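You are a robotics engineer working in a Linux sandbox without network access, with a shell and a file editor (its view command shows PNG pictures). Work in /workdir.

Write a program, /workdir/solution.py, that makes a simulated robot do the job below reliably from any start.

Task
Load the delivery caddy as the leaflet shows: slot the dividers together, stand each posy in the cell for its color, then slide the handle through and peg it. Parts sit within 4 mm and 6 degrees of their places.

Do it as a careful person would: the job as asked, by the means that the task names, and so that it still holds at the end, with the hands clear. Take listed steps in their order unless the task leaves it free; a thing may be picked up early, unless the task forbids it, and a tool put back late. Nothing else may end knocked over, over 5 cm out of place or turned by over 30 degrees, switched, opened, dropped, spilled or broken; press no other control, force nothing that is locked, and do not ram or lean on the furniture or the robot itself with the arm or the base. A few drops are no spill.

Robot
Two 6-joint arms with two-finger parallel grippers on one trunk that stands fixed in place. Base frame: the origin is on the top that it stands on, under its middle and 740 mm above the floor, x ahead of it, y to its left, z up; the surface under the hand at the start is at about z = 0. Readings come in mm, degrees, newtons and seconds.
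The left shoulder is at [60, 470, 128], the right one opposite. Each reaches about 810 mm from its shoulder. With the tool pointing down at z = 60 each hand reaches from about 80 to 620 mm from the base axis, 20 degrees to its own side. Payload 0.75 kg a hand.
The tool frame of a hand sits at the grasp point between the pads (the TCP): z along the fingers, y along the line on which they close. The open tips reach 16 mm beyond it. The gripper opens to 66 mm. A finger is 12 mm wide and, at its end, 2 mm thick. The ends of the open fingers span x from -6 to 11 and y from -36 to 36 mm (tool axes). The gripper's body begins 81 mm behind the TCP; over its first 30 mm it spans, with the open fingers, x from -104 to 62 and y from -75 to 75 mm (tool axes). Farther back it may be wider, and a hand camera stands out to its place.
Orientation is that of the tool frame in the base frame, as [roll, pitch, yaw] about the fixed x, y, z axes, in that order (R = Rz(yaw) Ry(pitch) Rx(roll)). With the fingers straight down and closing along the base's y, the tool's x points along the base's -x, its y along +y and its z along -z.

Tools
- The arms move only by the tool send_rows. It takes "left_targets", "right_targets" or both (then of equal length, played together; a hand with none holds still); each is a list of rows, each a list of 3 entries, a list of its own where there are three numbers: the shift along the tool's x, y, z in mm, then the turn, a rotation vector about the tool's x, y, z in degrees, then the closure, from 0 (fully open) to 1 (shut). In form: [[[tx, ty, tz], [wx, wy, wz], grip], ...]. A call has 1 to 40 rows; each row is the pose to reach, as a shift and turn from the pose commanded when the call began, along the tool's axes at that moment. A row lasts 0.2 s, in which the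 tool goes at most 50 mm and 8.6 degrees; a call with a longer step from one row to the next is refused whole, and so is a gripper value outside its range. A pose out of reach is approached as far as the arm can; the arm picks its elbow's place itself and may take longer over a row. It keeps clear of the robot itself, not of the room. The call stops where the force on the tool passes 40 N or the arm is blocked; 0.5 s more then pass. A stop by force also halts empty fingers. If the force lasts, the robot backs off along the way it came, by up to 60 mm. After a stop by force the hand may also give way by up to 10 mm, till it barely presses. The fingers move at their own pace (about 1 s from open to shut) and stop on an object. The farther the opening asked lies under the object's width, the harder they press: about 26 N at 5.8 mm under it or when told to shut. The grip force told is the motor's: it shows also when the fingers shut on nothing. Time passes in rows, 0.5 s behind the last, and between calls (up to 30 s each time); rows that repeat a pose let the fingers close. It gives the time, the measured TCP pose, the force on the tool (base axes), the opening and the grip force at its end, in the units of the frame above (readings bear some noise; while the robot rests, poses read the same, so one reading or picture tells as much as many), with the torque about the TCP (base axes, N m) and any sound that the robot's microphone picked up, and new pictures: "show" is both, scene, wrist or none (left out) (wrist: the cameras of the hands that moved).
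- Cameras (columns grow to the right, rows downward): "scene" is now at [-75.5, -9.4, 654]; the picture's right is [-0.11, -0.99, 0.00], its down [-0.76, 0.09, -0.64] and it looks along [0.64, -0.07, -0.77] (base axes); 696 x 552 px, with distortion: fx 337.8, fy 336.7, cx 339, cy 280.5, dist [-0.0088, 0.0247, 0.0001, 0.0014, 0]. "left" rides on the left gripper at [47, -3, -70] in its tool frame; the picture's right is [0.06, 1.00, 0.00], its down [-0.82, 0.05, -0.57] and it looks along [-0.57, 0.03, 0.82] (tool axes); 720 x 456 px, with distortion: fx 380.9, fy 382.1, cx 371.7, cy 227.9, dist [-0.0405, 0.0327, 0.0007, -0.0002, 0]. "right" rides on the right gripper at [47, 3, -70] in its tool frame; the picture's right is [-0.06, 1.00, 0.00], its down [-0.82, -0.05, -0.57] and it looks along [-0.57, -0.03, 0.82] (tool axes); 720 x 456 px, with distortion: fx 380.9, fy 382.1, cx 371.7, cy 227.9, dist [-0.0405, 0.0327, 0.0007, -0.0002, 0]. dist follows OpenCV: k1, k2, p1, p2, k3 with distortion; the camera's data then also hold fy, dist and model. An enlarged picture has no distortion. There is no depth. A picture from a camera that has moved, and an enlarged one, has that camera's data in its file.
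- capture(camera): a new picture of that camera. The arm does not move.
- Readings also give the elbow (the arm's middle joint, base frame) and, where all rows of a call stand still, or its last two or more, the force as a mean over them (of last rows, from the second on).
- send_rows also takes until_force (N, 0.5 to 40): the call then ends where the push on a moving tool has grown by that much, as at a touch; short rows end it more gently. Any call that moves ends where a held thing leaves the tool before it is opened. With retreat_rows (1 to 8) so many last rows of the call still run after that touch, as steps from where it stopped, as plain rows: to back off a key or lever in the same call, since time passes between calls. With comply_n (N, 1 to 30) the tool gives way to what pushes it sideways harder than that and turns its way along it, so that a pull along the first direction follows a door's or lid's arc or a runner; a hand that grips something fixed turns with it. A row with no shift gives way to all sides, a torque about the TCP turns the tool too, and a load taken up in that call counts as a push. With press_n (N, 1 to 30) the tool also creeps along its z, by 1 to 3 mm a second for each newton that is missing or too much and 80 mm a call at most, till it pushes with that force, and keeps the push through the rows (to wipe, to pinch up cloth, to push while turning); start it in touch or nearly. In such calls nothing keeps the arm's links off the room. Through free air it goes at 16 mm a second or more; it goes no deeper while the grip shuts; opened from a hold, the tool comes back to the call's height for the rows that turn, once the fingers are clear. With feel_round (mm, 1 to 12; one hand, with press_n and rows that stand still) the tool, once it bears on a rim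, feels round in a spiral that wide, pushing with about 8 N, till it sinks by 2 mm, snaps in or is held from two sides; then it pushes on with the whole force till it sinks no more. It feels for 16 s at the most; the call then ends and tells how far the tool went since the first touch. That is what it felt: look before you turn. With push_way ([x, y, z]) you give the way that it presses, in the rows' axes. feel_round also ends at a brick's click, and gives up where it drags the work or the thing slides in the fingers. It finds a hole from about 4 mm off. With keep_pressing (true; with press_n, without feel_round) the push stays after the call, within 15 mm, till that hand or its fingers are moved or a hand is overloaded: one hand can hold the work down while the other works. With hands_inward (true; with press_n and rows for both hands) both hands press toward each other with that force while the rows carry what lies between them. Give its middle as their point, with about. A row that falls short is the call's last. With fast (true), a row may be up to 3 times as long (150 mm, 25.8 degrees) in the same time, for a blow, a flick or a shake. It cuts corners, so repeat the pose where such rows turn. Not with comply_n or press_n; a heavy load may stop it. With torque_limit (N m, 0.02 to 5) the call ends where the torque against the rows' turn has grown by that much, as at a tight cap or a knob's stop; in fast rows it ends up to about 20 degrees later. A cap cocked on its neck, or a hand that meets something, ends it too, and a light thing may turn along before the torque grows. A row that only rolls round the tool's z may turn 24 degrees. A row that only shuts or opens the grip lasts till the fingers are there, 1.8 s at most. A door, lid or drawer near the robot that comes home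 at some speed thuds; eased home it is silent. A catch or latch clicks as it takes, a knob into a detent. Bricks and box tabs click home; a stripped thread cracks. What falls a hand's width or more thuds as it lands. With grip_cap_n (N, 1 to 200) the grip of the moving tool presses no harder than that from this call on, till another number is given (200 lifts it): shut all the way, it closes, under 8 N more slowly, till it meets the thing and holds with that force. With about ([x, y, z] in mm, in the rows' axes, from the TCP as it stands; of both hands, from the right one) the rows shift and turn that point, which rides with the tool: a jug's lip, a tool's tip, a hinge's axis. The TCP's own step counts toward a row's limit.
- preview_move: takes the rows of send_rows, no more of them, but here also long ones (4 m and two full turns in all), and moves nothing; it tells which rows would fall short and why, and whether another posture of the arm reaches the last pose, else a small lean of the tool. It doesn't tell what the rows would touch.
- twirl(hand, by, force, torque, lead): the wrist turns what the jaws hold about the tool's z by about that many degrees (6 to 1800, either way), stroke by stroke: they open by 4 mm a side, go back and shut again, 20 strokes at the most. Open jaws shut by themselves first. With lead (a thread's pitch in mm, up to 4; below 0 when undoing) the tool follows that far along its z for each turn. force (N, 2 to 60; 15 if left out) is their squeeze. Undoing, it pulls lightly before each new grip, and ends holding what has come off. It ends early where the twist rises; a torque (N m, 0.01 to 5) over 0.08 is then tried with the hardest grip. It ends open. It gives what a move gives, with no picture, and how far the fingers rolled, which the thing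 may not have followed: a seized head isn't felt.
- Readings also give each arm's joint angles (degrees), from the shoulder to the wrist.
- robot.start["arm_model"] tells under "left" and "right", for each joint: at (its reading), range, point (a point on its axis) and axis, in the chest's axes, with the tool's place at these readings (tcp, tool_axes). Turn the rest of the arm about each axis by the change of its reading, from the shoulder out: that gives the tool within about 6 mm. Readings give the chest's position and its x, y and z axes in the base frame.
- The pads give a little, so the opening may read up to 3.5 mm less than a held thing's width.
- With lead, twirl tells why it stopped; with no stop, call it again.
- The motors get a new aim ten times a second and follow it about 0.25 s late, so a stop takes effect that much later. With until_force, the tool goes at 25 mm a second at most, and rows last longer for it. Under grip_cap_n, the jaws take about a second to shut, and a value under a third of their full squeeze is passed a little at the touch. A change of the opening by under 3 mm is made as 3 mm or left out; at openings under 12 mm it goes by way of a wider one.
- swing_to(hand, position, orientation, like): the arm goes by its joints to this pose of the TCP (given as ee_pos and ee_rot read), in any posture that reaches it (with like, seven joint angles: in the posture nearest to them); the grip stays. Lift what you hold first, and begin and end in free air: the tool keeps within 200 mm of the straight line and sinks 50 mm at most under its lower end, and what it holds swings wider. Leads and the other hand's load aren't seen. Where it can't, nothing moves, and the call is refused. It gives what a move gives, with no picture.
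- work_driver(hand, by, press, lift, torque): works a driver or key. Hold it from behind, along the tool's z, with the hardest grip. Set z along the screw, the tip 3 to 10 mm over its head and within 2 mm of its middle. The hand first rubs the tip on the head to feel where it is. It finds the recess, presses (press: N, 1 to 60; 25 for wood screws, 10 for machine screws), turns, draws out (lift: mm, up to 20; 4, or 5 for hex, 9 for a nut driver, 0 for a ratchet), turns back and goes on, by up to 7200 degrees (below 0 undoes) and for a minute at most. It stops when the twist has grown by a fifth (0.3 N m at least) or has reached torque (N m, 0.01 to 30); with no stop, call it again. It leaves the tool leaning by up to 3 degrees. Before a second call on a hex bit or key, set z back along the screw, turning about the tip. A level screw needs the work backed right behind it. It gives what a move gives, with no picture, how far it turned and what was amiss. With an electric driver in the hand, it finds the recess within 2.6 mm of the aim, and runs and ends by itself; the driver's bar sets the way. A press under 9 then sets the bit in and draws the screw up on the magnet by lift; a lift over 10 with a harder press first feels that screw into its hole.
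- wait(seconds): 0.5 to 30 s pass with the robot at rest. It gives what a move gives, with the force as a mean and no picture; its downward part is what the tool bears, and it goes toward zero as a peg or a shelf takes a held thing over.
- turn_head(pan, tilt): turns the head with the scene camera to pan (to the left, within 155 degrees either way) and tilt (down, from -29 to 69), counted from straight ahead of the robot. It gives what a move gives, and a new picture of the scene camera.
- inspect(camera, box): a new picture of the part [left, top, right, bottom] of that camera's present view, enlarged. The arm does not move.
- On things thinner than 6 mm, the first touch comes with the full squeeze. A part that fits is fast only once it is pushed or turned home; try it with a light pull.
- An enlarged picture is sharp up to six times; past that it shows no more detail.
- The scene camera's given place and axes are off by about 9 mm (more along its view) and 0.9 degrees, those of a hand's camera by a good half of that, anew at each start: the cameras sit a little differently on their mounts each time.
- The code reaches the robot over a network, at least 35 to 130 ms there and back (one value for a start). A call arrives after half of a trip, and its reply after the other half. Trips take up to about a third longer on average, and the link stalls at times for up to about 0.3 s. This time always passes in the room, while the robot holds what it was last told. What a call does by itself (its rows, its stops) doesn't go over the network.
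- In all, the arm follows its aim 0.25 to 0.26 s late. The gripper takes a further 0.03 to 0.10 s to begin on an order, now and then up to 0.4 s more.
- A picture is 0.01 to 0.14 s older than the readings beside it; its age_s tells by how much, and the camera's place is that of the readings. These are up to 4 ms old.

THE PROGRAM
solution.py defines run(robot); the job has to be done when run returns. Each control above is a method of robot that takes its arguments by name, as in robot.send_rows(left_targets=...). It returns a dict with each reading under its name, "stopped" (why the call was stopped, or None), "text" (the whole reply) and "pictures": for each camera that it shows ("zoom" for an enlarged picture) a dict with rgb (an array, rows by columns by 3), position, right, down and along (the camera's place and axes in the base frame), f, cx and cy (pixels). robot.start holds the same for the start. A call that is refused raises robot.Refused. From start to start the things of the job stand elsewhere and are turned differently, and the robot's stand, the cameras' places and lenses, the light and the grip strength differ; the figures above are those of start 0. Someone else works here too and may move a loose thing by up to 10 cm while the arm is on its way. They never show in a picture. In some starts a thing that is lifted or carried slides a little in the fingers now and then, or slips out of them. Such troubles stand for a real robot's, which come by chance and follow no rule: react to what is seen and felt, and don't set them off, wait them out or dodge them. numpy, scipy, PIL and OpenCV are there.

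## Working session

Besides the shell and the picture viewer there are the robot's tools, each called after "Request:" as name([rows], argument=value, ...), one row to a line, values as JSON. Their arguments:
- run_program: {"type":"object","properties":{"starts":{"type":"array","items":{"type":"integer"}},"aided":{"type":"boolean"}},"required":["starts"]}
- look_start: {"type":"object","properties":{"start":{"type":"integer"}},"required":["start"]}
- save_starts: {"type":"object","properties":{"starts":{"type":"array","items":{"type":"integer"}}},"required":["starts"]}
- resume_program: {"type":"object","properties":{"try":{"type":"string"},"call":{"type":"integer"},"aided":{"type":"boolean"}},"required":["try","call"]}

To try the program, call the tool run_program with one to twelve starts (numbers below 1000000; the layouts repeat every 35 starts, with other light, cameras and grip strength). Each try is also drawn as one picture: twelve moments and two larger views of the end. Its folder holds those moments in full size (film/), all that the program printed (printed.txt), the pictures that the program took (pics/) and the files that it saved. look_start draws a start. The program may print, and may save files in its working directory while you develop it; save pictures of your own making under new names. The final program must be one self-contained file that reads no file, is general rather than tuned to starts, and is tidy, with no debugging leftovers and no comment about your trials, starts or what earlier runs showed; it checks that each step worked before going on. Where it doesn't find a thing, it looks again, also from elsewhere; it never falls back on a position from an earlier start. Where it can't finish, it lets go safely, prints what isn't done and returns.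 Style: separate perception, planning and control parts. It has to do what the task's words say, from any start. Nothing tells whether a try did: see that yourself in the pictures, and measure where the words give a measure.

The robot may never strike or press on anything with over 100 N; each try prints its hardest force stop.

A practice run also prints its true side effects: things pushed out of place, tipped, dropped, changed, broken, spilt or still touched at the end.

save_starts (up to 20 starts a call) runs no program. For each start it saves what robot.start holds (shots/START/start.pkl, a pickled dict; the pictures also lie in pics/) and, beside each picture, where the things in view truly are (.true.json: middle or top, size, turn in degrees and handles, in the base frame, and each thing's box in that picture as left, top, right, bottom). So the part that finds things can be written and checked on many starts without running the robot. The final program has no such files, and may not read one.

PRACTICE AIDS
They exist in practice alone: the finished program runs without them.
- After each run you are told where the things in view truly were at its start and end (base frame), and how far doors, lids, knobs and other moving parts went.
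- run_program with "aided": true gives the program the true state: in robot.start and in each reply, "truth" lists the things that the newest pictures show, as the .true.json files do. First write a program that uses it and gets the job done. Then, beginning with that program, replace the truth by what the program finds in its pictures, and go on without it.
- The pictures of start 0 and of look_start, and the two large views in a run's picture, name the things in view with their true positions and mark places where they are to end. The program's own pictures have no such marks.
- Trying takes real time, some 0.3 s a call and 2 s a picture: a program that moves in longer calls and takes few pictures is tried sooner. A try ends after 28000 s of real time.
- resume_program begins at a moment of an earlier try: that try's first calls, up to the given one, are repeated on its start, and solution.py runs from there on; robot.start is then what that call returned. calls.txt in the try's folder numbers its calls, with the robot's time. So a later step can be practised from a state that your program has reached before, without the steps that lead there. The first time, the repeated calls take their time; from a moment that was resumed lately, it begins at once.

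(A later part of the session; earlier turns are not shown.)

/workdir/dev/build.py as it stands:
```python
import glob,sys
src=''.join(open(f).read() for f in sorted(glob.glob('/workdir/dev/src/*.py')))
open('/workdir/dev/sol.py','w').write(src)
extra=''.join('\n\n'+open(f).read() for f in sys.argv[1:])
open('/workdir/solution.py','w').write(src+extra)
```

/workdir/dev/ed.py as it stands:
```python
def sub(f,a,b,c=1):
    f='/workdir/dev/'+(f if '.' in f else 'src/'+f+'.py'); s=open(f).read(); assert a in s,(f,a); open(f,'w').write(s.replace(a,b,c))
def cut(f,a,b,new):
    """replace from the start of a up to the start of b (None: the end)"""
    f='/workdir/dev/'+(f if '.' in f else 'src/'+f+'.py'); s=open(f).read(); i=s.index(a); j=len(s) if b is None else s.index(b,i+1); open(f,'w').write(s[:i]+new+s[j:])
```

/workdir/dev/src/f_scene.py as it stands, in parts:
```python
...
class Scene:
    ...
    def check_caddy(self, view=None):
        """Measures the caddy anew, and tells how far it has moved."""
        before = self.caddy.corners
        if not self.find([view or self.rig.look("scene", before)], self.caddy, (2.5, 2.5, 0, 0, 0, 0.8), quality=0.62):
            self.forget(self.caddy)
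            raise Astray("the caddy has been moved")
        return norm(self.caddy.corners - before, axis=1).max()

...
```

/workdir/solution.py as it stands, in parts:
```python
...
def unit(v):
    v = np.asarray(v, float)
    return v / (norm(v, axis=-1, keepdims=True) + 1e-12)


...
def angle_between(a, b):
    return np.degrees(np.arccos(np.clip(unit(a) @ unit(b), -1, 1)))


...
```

```bash
cd /workdir; for n in 340 347 343; do echo $n $(grep -c HandOver runs/026_start$n/out.txt); grep -E "update" runs/026_start$n/out.txt | cut -c1-120 | head -6; done; echo 356; grep -A14 INJECT runs/026_start356/out.txt | grep -v "stage" | cut -c1-150; echo 311;  grep -c HandOver runs/026_start311/out.txt; grep -A42 "INJECT drop purple" runs/026_start311/out.txt | cut -c1-190; tail -14 runs/026_start311/out.txt | cut -c1-190
```

```text
340 0
   update 1 lost [] moved []
   update 4 lost [] moved [('short divider', [405.0, 308.0, 5.0])]
   update 7 lost ['purple posy'] moved []
   update 8 lost [] moved [('purple posy', [289.0, -321.0, 25.0])]
   update 11 lost [] moved [('bar', [217.0, 33.0, 9.0])]
347 1
   update 1 lost [] moved []
   update 4 lost [] moved [('short divider', [551.0, 271.0, 5.0])]
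   update 7 lost [] moved [('purple posy', [630.0, -409.0, 26.0])]
   update 10 lost [] moved [('bar', [229.0, 170.0, 9.0])]
343 1
   update 1 lost [] moved []
   update 4 lost [] moved [('short divider', [483.0, 258.0, 20.0])]
   update 7 lost [] moved [('yellow posy', [149.0, -143.0, -0.0])]
   update 10 lost [] moved [('bar', [231.0, -74.0, 9.0])]
356
!! INJECT drop short divider rack
Setback: the short divider slipped out of the left hand.
   RECOVER False call 174
   update 4 lost [] moved [('short divider', [368.0, 246.0, 18.0])]
== the left short divider t 268.7 real 294 call 184
  plan short divider [368. 246.  18.] inf NoneType None  (0.0s) call 184
Setback: no way was found to bring the short divider to its place.
   RECOVER True call 184
   update 7 lost [] moved []
   update 8 lost [] moved []
== the left short divider t 285.9 real 324 call 201
  plan short divider [368. 246.  18.] inf NoneType None  (0.0s) call 201
Setback: no way was found to bring the short divider to its place.
   RECOVER False call 201
   update 11 lost [] moved []
311
2
!! INJECT drop purple posy rack
Setback: the purple posy slipped out of the right hand.
   RECOVER False call 485
   update 7 lost ['purple posy'] moved []
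   update 8 lost ['purple posy'] moved []
== the purple posy of the front row t 703.4 real 817 call 503
   update 9 lost [] moved [('purple posy', [225.0, -347.0, 26.0])]
  plan purple posy [ 225. -347.   26.] 9.3 Pick right lean 80 at -6 (0.1s) call 509
   NOT FOUND purple posy [(0.47, 111), (0.55, 128)] call 513 o 71 
Setback: the purple posy is not where it was expected.
   RECOVER True call 513
   update 12 lost ['purple posy'] moved []
   update 13 lost ['purple posy'] moved []
== the purple posy of the front row t 745.3 real 877 call 530
   update 14 lost ['purple posy'] moved []
   update 15 lost ['purple posy'] moved []
   update 16 lost ['purple posy'] moved []
   update 17 lost ['purple posy'] moved []
   update 18 lost ['purple posy'] moved []
   update 19 lost ['purple posy'] moved []
   update 20 lost ['purple posy'] moved []
   update 21 lost ['purple posy'] moved []
   update 22 lost ['purple posy'] moved []
   update 23 lost ['purple posy'] moved []
   update 24 lost ['purple posy'] moved []
Setback: a part is nowhere to be seen.
   RECOVER False call 561
   update 27 lost ['purple posy'] moved []
   update 28 lost ['purple posy'] moved []
== the purple posy of the front row t 869.0 real 1012 call 576
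   update 29 lost ['purple posy'] moved []
   update 30 lost ['purple posy'] moved []
   update 31 lost ['purple posy'] moved []
   update 32 lost ['purple posy'] moved []
   update 33 lost ['purple posy'] moved []
   update 34 lost ['purple posy'] moved []
   update 35 lost ['purple posy'] moved []
   update 36 lost ['purple posy'] moved []
   update 37 lost ['purple posy'] moved []
   update 38 lost ['purple posy'] moved []
   update 39 lost ['purple posy'] moved []
Setback: a part is nowhere to be seen.
   RECOVER True call 609
   update 75 lost ['purple posy'] moved []
   update 76 lost ['purple posy'] moved []
   update 77 lost ['purple posy'] moved []
   update 78 lost ['purple posy'] moved []
   update 79 lost ['purple posy'] moved []
   update 80 lost ['purple posy'] moved []
   update 81 lost ['purple posy'] moved []
   update 82 lost ['purple posy'] moved []
   update 83 lost ['purple posy'] moved []
   update 84 lost ['purple posy'] moved []
Setback: a part is nowhere to be seen.
Giving up: too many setbacks.
Not done: the purple posy of the front row, the handle, the left peg, the right peg
done 754 366 1506 (0.93, 680)
```

```bash
cd /workdir/dev; sed -i 's/(2.5, 2.5, 0, 0, 0, 0.8), quality=0.62)/(2.5, 2.5, 0, 0, 0, 0.8), quality=0.68)/' src/f_scene.py; python3 build.py; cat src/a_geometry.py src/c_robot.py src/e_calib.py
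```

```text
"""Loads the delivery caddy: dividers, posies, handle bar and pegs, in the leaflet's order.

Lengths are in mm and angles in degrees. Poses are 4x4 matrices in the world frame, which is the
base frame as the scene camera sees it, levelled so that the table is at z = 0.
"""
import itertools
from collections import namedtuple
from contextlib import suppress

import cv2
import numpy as np
from numpy.linalg import inv, norm
from scipy.ndimage import distance_transform_edt, map_coordinates
from scipy.optimize import least_squares
from scipy.sparse.csgraph import dijkstra
from scipy.spatial import ConvexHull
from scipy.spatial.transform import Rotation

# ======================================================================================
# Geometry
# ======================================================================================
X, Y, Z = np.eye(3)
HANDS = ("left", "right")


class Setback(Exception):
    """A step did not go as planned; the scene has to be looked at again."""


def unit(v):
    v = np.asarray(v, float)
    return v / (norm(v, axis=-1, keepdims=True) + 1e-12)


def shift(*offset):
    pose = np.eye(4)
    pose[:3, 3] = np.ravel(offset)
    return pose


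def turn(vector):
    pose = np.eye(4)
    pose[:3, :3] = cv2.Rodrigues(np.radians(np.asarray(vector, float)))[0]
    return pose


def turn_of(pose):
    return Rotation.from_matrix(pose[..., :3, :3]).as_rotvec(degrees=True)


def twist(six):
    """The pose for a shift (first three numbers) and a rotation vector (last three)."""
    return shift(six[:3]) @ turn(six[3:])


def twist_of(pose):
    return np.concatenate([pose[..., :3, 3], turn_of(pose)], axis=-1)


def apply(pose, points):
    """The points moved by a pose, or by each of many poses."""
    offset = pose[:3, 3] if pose.ndim == 2 else pose[..., None, :3, 3]
    return np.asarray(points, float) @ np.swapaxes(pose[..., :3, :3], -1, -2) + offset


def flat_pose(x, y, yaw=0.0, z=0.0):
    return shift(x, y, z) @ turn(Z * yaw)


def heading(v):
    return np.degrees(np.arctan2(v[1], v[0]))


def angle_between(a, b):
    return np.degrees(np.arccos(np.clip(unit(a) @ unit(b), -1, 1)))


def between(a, b, fractions):
    """Poses on the straight way from pose a to pose b."""
    way, spin = b[:3, 3] - a[:3, 3], turn_of(inv(a) @ b)
    return np.array([shift(way * f) @ a @ turn(spin * f) for f in fractions])


def prism(polygon, axis, low, high):
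    """Corners of a polygon that is drawn out along an axis."""
    return np.vstack([np.insert(np.array(polygon, float), axis, v, 1) for v in (low, high)])


def cuboid(x0, x1, y0, y1, z0, z1):
    return prism([(x0, y0), (x1, y0), (x1, y1), (x0, y1)], 2, z0, z1)


def prism_edges(corners):
    n = len(corners) // 2
    rims = [(corners[k + i], corners[k + (i + 1) % n]) for k in (0, n) for i in range(n)]
    return rims + [(corners[i], corners[i + n]) for i in range(n)]


def mirrored(half):
    """A polygon from its half with positive first coordinates."""
    return list(half) + [(-a, b) for a, b in reversed(half)]


def circle(radius, z, n=24):
    a = np.arange(n) * 2 * np.pi / n
    return np.c_[radius * np.cos(a), radius * np.sin(a), np.full(n, float(z))]


def ring_edges(points):
    return list(zip(points, np.roll(points, 1, axis=0)))


class Shape:
    """A rigid model: edges for the cameras, convex pieces that hide what is behind them, and
    blocks (while it stands) and balls (x, y, z, radius; while it moves) for keeping clear."""

    def __init__(self, edges, pieces, blocks=(), balls=(), spacing=3.0):
        self.edges = np.reshape(edges, (-1, 2, 3)).astype(float)
        points, tangents = [np.zeros((0, 3))], [np.zeros((0, 3))]
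        for a, b in self.edges:
            n = max(1, int(norm(b - a) / spacing))
            points.append(a + np.outer((np.arange(n) + 0.5) / n, b - a))
            tangents.append(np.tile(unit(b - a), (n, 1)))
        self.points, self.tangents = np.vstack(points), np.vstack(tangents)
        self.pieces = pieces
        self.corners = np.vstack(pieces)
        self.planes = [np.unique(ConvexHull(p).equations.round(4), axis=0) for p in pieces]
        self.blocks, self.balls = np.array(blocks, float), np.array(balls, float)
        reach = self.blocks[:, 3:6] + self.blocks[:, 6:7] * [1, 1, 0] + self.blocks[:, 7:]
        self.low, self.high = (self.blocks[:, :3] - reach).min(0), (self.blocks[:, :3] + reach).max(0)

    def distance(self, points):
        """How far points of its own frame are from the shape; negative inside."""
        def join(a, b):
            return np.hypot(np.maximum(a, 0), np.maximum(b, 0)) + np.minimum(np.maximum(a, b), 0)
        x, y, z = np.moveaxis(np.abs(points[:, None] - self.blocks[:, :3]) - self.blocks[:, 3:6], -1, 0)
        return (join(join(x, y) - self.blocks[:, 6], z) - self.blocks[:, 7]).min(1)

    def edges_from(self, eye):
        return self.points, self.tangents

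    def hides(self, points, eye, grown=-0.15):
        """Which points are hidden from the eye; all in the shape's own frame."""
        hidden = np.zeros(len(points), bool)
        for planes in self.planes:
            height = points @ planes[:, :3].T + planes[:, 3] - grown
            slope = (eye - points) @ planes[:, :3].T
            slope[np.abs(slope) < 1e-9] = 1e-9
            crossing = -height / slope
            enters = np.where(slope < 0, crossing, 0).max(1).clip(0, None)
            leaves = np.where(slope > 0, crossing, 1).min(1).clip(None, 1)
            hidden |= enters < leaves
        return hidden


class TurnedShape(Shape):
    """A shape that is round about its z axis. Its contour and the profiles of its pieces are lists
    of (radius, z). The cameras see its outline, and the rims at the sharp corners of its contour."""

    def __init__(self, contour, sharp, profiles, blocks, balls, spacing):
        pieces = [np.vstack([circle(r, z, 16) for r, z in profile]) for profile in profiles]
        super().__init__([], pieces, blocks, balls)
        self.contour, self.sharp, self.spacing = contour, sharp, spacing

    def edges_from(self, eye):
        points, tangents, spans = [], [], []
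        for (r0, z0), (r1, z1) in zip(self.contour, self.contour[1:]):
            cosine = (r0 + (r1 - r0) / (z1 - z0 + 1e-9) * (eye[2] - z0)) / (norm(eye[:2]) + 1e-9)
            spans.append(np.arccos(np.clip(cosine, -1, 1)))     # how far round this flank faces the eye
            for a in (spans[-1], -spans[-1]) if abs(cosine) < 1 else ():
                out = np.array([np.cos(a), np.sin(a), 0])
                start, way = r0 * out + z0 * Z, (r1 - r0) * out + (z1 - z0) * Z
                n = max(1, int(norm(way) / self.spacing))
                points.append(start + np.outer((np.arange(n) + 0.5) / n, way))
                tangents.append(np.tile(unit(way), (n, 1)))
        for (r, z), below, above in zip(self.contour[1:], spans, spans[1:]):
            rim = circle(r, z, int(6.3 * r / self.spacing))
            around = np.abs(np.arctan2(rim[:, 1], rim[:, 0])).clip(1e-6, 3.14)
            points.append(rim[((around < below) != (around < above)) | ((r, z) in self.sharp)])
            tangents.append(np.cross(Z, points[-1]) / r)
        toward = turn(Z * heading(eye))
        return apply(toward, np.vstack(points)), apply(toward, np.vstack(tangents))


def block(*limits):
    """Middle, half sizes, and by how much it is rounded out sideways and all round."""
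    low, high = np.array(limits[::2], float), np.array(limits[1::2], float)
    return np.r_[(low + high) / 2, np.abs(high - low) / 2, 0, 0]


def drum(radius, z0, z1):
    return np.r_[block(0, 0, 0, 0, z0, z1)[:6], radius, 0]


def globe(radius, z):
    return np.r_[block(0, 0, 0, 0, z, z)[:7], radius]


def fill(limits, radius, spacing):
    """Balls in a cuboid, the outer ones touching its faces."""
    spans = [sorted(limits[i:i + 2]) for i in (0, 2, 4)]
    ticks = [np.linspace(a + radius, b - radius, int(np.ceil((b - a - 2 * radius) / spacing)) + 1)
             if b - a > 2 * radius else [(a + b) / 2] for a, b in spans]
    return [(*centre, radius) for centre in itertools.product(*ticks)]


def boxy_shape(boxes, balls=()):
    return Shape([], [cuboid(*b) for b in boxes], [block(*b) for b in boxes], balls)


# ======================================================================================
# The robot's model
# ======================================================================================
SHOULDER = np.array([60.0, 470.0, 128.0])
UPPER_ARM, FOREARM, HAND = np.array([59.55, 0.0, 300.0]), 300.0, 199.74
FULL_OPENING = 66.0
PAD_X = 2.5                     # the middle of the pads along the tool's x


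def finger_shape(side):
    """Its frame is the tool's, shifted by half the opening. Sections: z, x from, x to, y from, y to."""
    sections = np.array([(16, -3, 8, 0, 2), (-42, -24, 23.5, 5.5, 26), (-55, -28, 28, 6.3, 27.5), (-72, -22, 22, 6.5, 27.5)])
    corners = [[(x, side * y, z) for x in (x0, x1) for y in (y0, y1)] for z, x0, x1, y0, y1 in sections]
    balls, blocks = [], []
    for z in (15, 11, 6, 0, -8, -17, -27, -38, -49, -60):
        x0, x1, y0, y1 = (np.interp(-z, -sections[:, 0], column) for column in sections.T[1:])
        radius = (y1 - y0) / 2
        balls += [(x, side * (y0 + radius), z, radius) for x in np.linspace(x0 + 0.7 * radius, x1 - 0.7 * radius, 3)]
        blocks.append(block(x0, x1, side * y0, side * y1, z - 11, z + 1))
    return Shape([], [np.array(a + b) for a, b in zip(corners, corners[1:])], blocks, balls)


def hand_shape():
    rail, camera, housing = (-23, 27, -75, 75, -104, -73), (20, 62, -11, 11, -94, -70), (-106, -56, -22, 22, -135, -90)
    neck, wrist = (-58, 20, -19, 19, -135, -100), (-28, 28, -28, 28, -215, -135)
    bracket = (-39, -20, -19, 19, -104, -79)
    balls = (fill(rail, 12, 26) + fill(camera, 12, 20) + fill(housing, 15, 22) + fill(bracket, 13, 20)
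             + fill(neck, 22, 36) + fill(wrist, 33, 30))
    return boxy_shape([rail, camera, housing, neck, wrist, bracket], balls)


FINGERS = {side: finger_shape(side) for side in (1, -1)}
HAND_BODY = hand_shape()
FOREARM_BODY = boxy_shape([(-26, 26, -50, 50, -25, 70), (-22, 22, -22, 22, 0, 230), (-30, 30, -32, 32, 200, 320)],
                          fill((0, 0, 0, 0, 60, 330), 38, 45))
UPPER_ARM_BODY = boxy_shape([(-22, 22, -50, 50, -25, 80), (-16, 16, -24, 24, 0, 300), (-22, 80, -48, 48, 250, 325)])
ARM_FOOT = Shape([], [np.vstack([circle(82, z, 16) for z in (0, 90)])], [drum(108, 0, 4), drum(80, 0, 90), drum(60, 0, 260)])
CAMERA_POLE = Shape([], [np.vstack([circle(56, 0), circle(56, 12)]), cuboid(-150, 34, -32, 32, 0, 60)],
                    [drum(54, 0, 12), block(-60, 34, -32, 32, 0, 60), block(-200, 22, -24, 24, 0, 700)])
# Round its feet the robot refuses to put a hand, going by its own readings.
NO_GO = Shape([], ARM_FOOT.pieces, [block(60, 60, y, y, 0, 80) + drum(96, 0, 0) + globe(18, 0) for y in (470, -470)]
              + [block(-60, 34, -32, 32, 0, 60) + globe(12, 0), drum(66, 0, 20)])


def rotations(axis, degrees):
    c, s = np.cos(np.radians(degrees)), np.sin(np.radians(degrees))
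    i, j = (axis + 1) % 3, (axis + 2) % 3
    r = np.zeros(np.shape(degrees) + (4, 4)) + np.eye(4)
    r[..., i, i], r[..., j, j], r[..., i, j], r[..., j, i] = c, c, -s, s
    return r


def pointing(yaw=0.0, lean=0.0):
    """Fingers down with the hand's camera looking toward yaw; a lean swings the tips that way."""
    return rotations(2, yaw) @ rotations(1, -np.asarray(lean)) @ np.diag([-1.0, 1, -1, 1])


def hand_parts(tool, opening):
    fingers = [Thing("finger", tool @ shift(0, side * opening / 2, 0), shape=FINGERS[side]) for side in FINGERS]
    return fingers + [Thing("hand", tool, shape=HAND_BODY)]


class ArmModel:
    """Kinematics of one arm, with what its camera has shown about the errors of the readings.
    Joint angles and poses may come singly or in arrays."""

    SPREAD = np.array([1, 0.5, 0.5, 2.5, 2.5, 1.5, 4, 4, 9, 1, 1, 1, 18, 14, 6, 0.6, 0.6, 1.2])

    def __init__(self, hand, camera_in_tool):
        self.side = 1 if hand == "left" else -1
        self.shoulder = SHOULDER * (1, self.side, 1)
        self.parked = shift(self.shoulder + (150, 0, 180)) @ pointing()
        self.nominal_camera = camera_in_tool
        self.set_errors(np.zeros(18))

    def set_errors(self, errors):
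        """Six joint offsets, then the twists of the camera's mount and of the arm's base."""
        self.errors = errors
        self.camera = self.nominal_camera @ twist(errors[6:12])
        self.base = shift(300, 0, 0) @ twist(errors[12:]) @ shift(-300, 0, 0)

    def chain(self, q):
        """Poses of the upper arm, the forearm and the tool as the robot itself reckons them."""
        q = np.moveaxis(np.asarray(q, float), -1, 0)
        upper = shift(self.shoulder) @ rotations(2, -self.side * q[0]) @ rotations(1, q[1])
        fore = upper @ shift(UPPER_ARM) @ rotations(1, q[2])
        wrist = rotations(2, -self.side * q[3]) @ rotations(1, q[4]) @ rotations(2, -self.side * q[5])
        return upper, fore, fore @ shift(FOREARM * Z) @ wrist @ shift(HAND * Z)

    def solve(self, tool):
        """Joint angles for tool poses as the robot reckons them; NaN where out of reach."""
        w = tool[..., :3, 3] - tool[..., :3, 2] * HAND - self.shoulder
        upper, crank = norm(UPPER_ARM), np.arctan2(UPPER_ARM[0], UPPER_ARM[2])
        cosine = ((w ** 2).sum(-1) - upper ** 2 - FOREARM ** 2) / (2 * upper * FOREARM)
        bend = np.where(np.abs(cosine) <= 1, np.arccos(np.clip(cosine, -1, 1)), np.nan)
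        waist = np.degrees(np.arctan2(w[..., 1], w[..., 0]))
        lift = np.degrees(np.arctan2(norm(w[..., :2], axis=-1), w[..., 2]) - crank
                          - np.arctan2(FOREARM * np.sin(bend), upper + FOREARM * cosine))
        bend = np.degrees(bend + crank)
        m = np.swapaxes(rotations(2, waist) @ rotations(1, lift + bend), -1, -2) @ tool
        roll, spin = np.arctan2(m[..., 1, 2], m[..., 0, 2]), np.arctan2(m[..., 2, 1], -m[..., 2, 0])
        pitch = np.arccos(np.clip(m[..., 2, 2], -1, 1))
        return np.stack([-self.side * waist, lift, bend, *np.degrees([-self.side * roll, pitch, -self.side * spin])], -1)

    def tool(self, q):
        """Where the tool truly is at these joint readings."""
        return self.base @ self.chain(q + self.errors[:6])[2]

    def joints(self, pose):
        """The joint readings at which the tool truly is at the pose."""
        return self.solve(inv(self.base) @ pose) - self.errors[:6]

    def joints_of_picture(self, told_camera):
        return self.solve(told_camera @ inv(self.nominal_camera))

    def parts(self, q, opening):
        """Fingers, hand, forearm and upper arm, each as a thing."""
        upper, fore, tool = (self.base @ link for link in self.chain(q + self.errors[:6]))
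        return hand_parts(tool, opening) + [Thing("forearm", fore, shape=FOREARM_BODY),
                                            Thing("upper arm", upper, shape=UPPER_ARM_BODY)]

    def foot(self):
        return Thing("foot", self.base @ shift(self.shoulder * [1, 1, 0]), shape=ARM_FOOT)

    def friction(self, q):
        """Middle and half width of the band of (command - reading) in which each joint rests."""
        _, fore, tool = self.chain(q)
        out = rotations(2, -self.side * np.asarray(q)[..., 0])[..., :3, 0]
        masses = fore[..., :3, 3], (tool @ [0, 0, -HAND, 1])[..., :3], (tool @ [0, 0, 95 - HAND, 1])[..., :3]
        e, w, g = (((p - self.shoulder) * out).sum(-1) / 100 for p in masses)
        shoulder_load, elbow_load = 0.87 * e + 0.48 * w + 0.74 * g, 0.48 * (w - e) + 0.74 * (g - e)
        middle, half = np.zeros(np.shape(q)), np.ones(np.shape(q)) * [0.17, 0.48, 0.17, 0.16, 0.21, 0.12]
        middle[..., 1], middle[..., 2] = -0.2 - 0.16 * shoulder_load, -0.125 * elbow_load
        half[..., 1] += 0.097 * np.abs(shoulder_load)
        half[..., 2] += 0.092 * np.abs(elbow_load)
        return middle, half


# ======================================================================================
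# Perception: where the cameras and the hands truly are
# ======================================================================================
def camera_from_caddy(view, caddy, spread, others=()):
    """Finds the view's camera from the caddy; the fit's pose is that of the camera."""
    fit = locate([view], caddy.shape, caddy.pose, spread, others, pivot=view.pose)
    fit.pose = caddy.pose @ inv(fit.pose) @ view.pose
    return fit


class Calibration:
    """Collects true poses of a hand's camera and solves for the errors of the arm's readings."""

    MODEL_NOISE = np.array([0.25, 0.25, 0.3, 0.05, 0.05, 0.05])

    def __init__(self, model):
        self.model, self.sightings = model, []
        self.model.set_errors(np.zeros(len(ArmModel.SPREAD)))
        self.covariance = np.diag(ArmModel.SPREAD ** 2)

    def add(self, view, fit):
        whitener = np.linalg.cholesky(inv(inv(fit.information) + np.diag(self.MODEL_NOISE ** 2))).T
        self.sightings.append((self.model.joints_of_picture(view.told), fit.pose, whitener))
        solution = least_squares(self.residuals, self.model.errors, x_scale=ArmModel.SPREAD)
        self.model.set_errors(solution.x)
        self.covariance = inv(solution.jac.T @ solution.jac)

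    def misfits(self):
        joints, seen, whiteners = (np.array(column) for column in zip(*self.sightings))
        return np.einsum("nij,nj->ni", whiteners, twist_of(inv(seen) @ self.model.tool(joints) @ self.model.camera))

    def residuals(self, errors):
        self.model.set_errors(errors)
        misfits = self.misfits()
        return np.r_[errors / ArmModel.SPREAD, (misfits / (1 + (misfits ** 2).sum(1, keepdims=True) / 25) ** 0.35).ravel()]

    def doubt(self, q):
        """The spread of the camera's twist that is still to be expected at these joint readings."""
        errors = self.model.errors
        back, variance = inv(self.model.tool(q) @ self.model.camera), 0
        for change in np.linalg.cholesky(self.covariance).T:
            self.model.set_errors(errors + change)
            variance = variance + twist_of(back @ self.model.tool(q) @ self.model.camera) ** 2
        self.model.set_errors(errors)
        return np.sqrt(variance)
```

```bash
cd /workdir; python3 - <<'EOF'
import ast,re,builtins,collections
src=open('solution.py').read(); t=ast.parse(src)
words=collections.Counter(re.findall(r'[A-Za-z_]\w*',src))
defs=[n.name for n in ast.walk(t) if isinstance(n,(ast.FunctionDef,ast.ClassDef))]
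names=[n.id for n in ast.walk(t) if isinstance(n,ast.Name) and isinstance(n.ctx,ast.Store)]
attrs=[n.attr for n in ast.walk(t) if isinstance(n,ast.Attribute) and isinstance(n.ctx,ast.Store)]
imps=[(a.asname or a.name) for n in ast.walk(t) if isinstance(n,(ast.Import,ast.ImportFrom)) for a in n.names]
print('unused',sorted({d for d in defs+names+attrs+imps if words[d]<2}))
args={a.arg for n in ast.walk(t) if isinstance(n,ast.arguments) for a in n.args+n.kwonlyargs+[x for x in (n.vararg,n.kwarg) if x]}
exc={n.name for n in ast.walk(t) if isinstance(n,ast.ExceptHandler)}
print('undefined',{n.id for n in ast.walk(t) if isinstance(n,ast.Name)}-set(defs+names+imps)-args-exc-set(dir(builtins)))
for f in ast.walk(t):
    if isinstance(f,ast.FunctionDef):
        used={n.id for n in ast.walk(f) if isinstance(n,ast.Name) and isinstance(n.ctx,ast.Load)}
        st={n.id for n in ast.walk(f) if isinstance(n,ast.Name) and isinstance(n.ctx,ast.Store)}|{a.arg for a in f.args.args}
        if st-used-{'_','self'}: print(f.name,st-used-{'_','self'})
print(len(src.split('\n')),max(map(len,src.split('\n'))))
EOF
grep -n -i -E "open\(|pickle|truth|trial|debug|print\(" solution.py
```

```text
unused ['__str__', 'angle_between', 'run']
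undefined set()
edges_from {'eye'}
2099 139
2065:                print(f"Setback: {setback}.")
2093:        print(f"Giving up: {setback}.")
2098:    print("Not done: " + ", ".join(step.name for step in job.undone()) if job.undone() else "The caddy is loaded.")
```

```bash
cd /workdir/dev; cat > _e.py <<'EOF'
from ed import *
f='''def angle_between(a, b):
    return np.degrees(np.arccos(np.clip(unit(a) @ unit(b), -1, 1)))


'''
sub('a_geometry',f,'')
open('dbg.py','a').write(f)
EOF
python3 _e.py; python3 build.py; cd ..; python3 -c "import solution; print('ok')"; cp solution.py dev/v1_clean.py; md5sum solution.py
```

```text
ok
5e3c32bc804ae8a130e3ee2b7aff9830  solution.py
```

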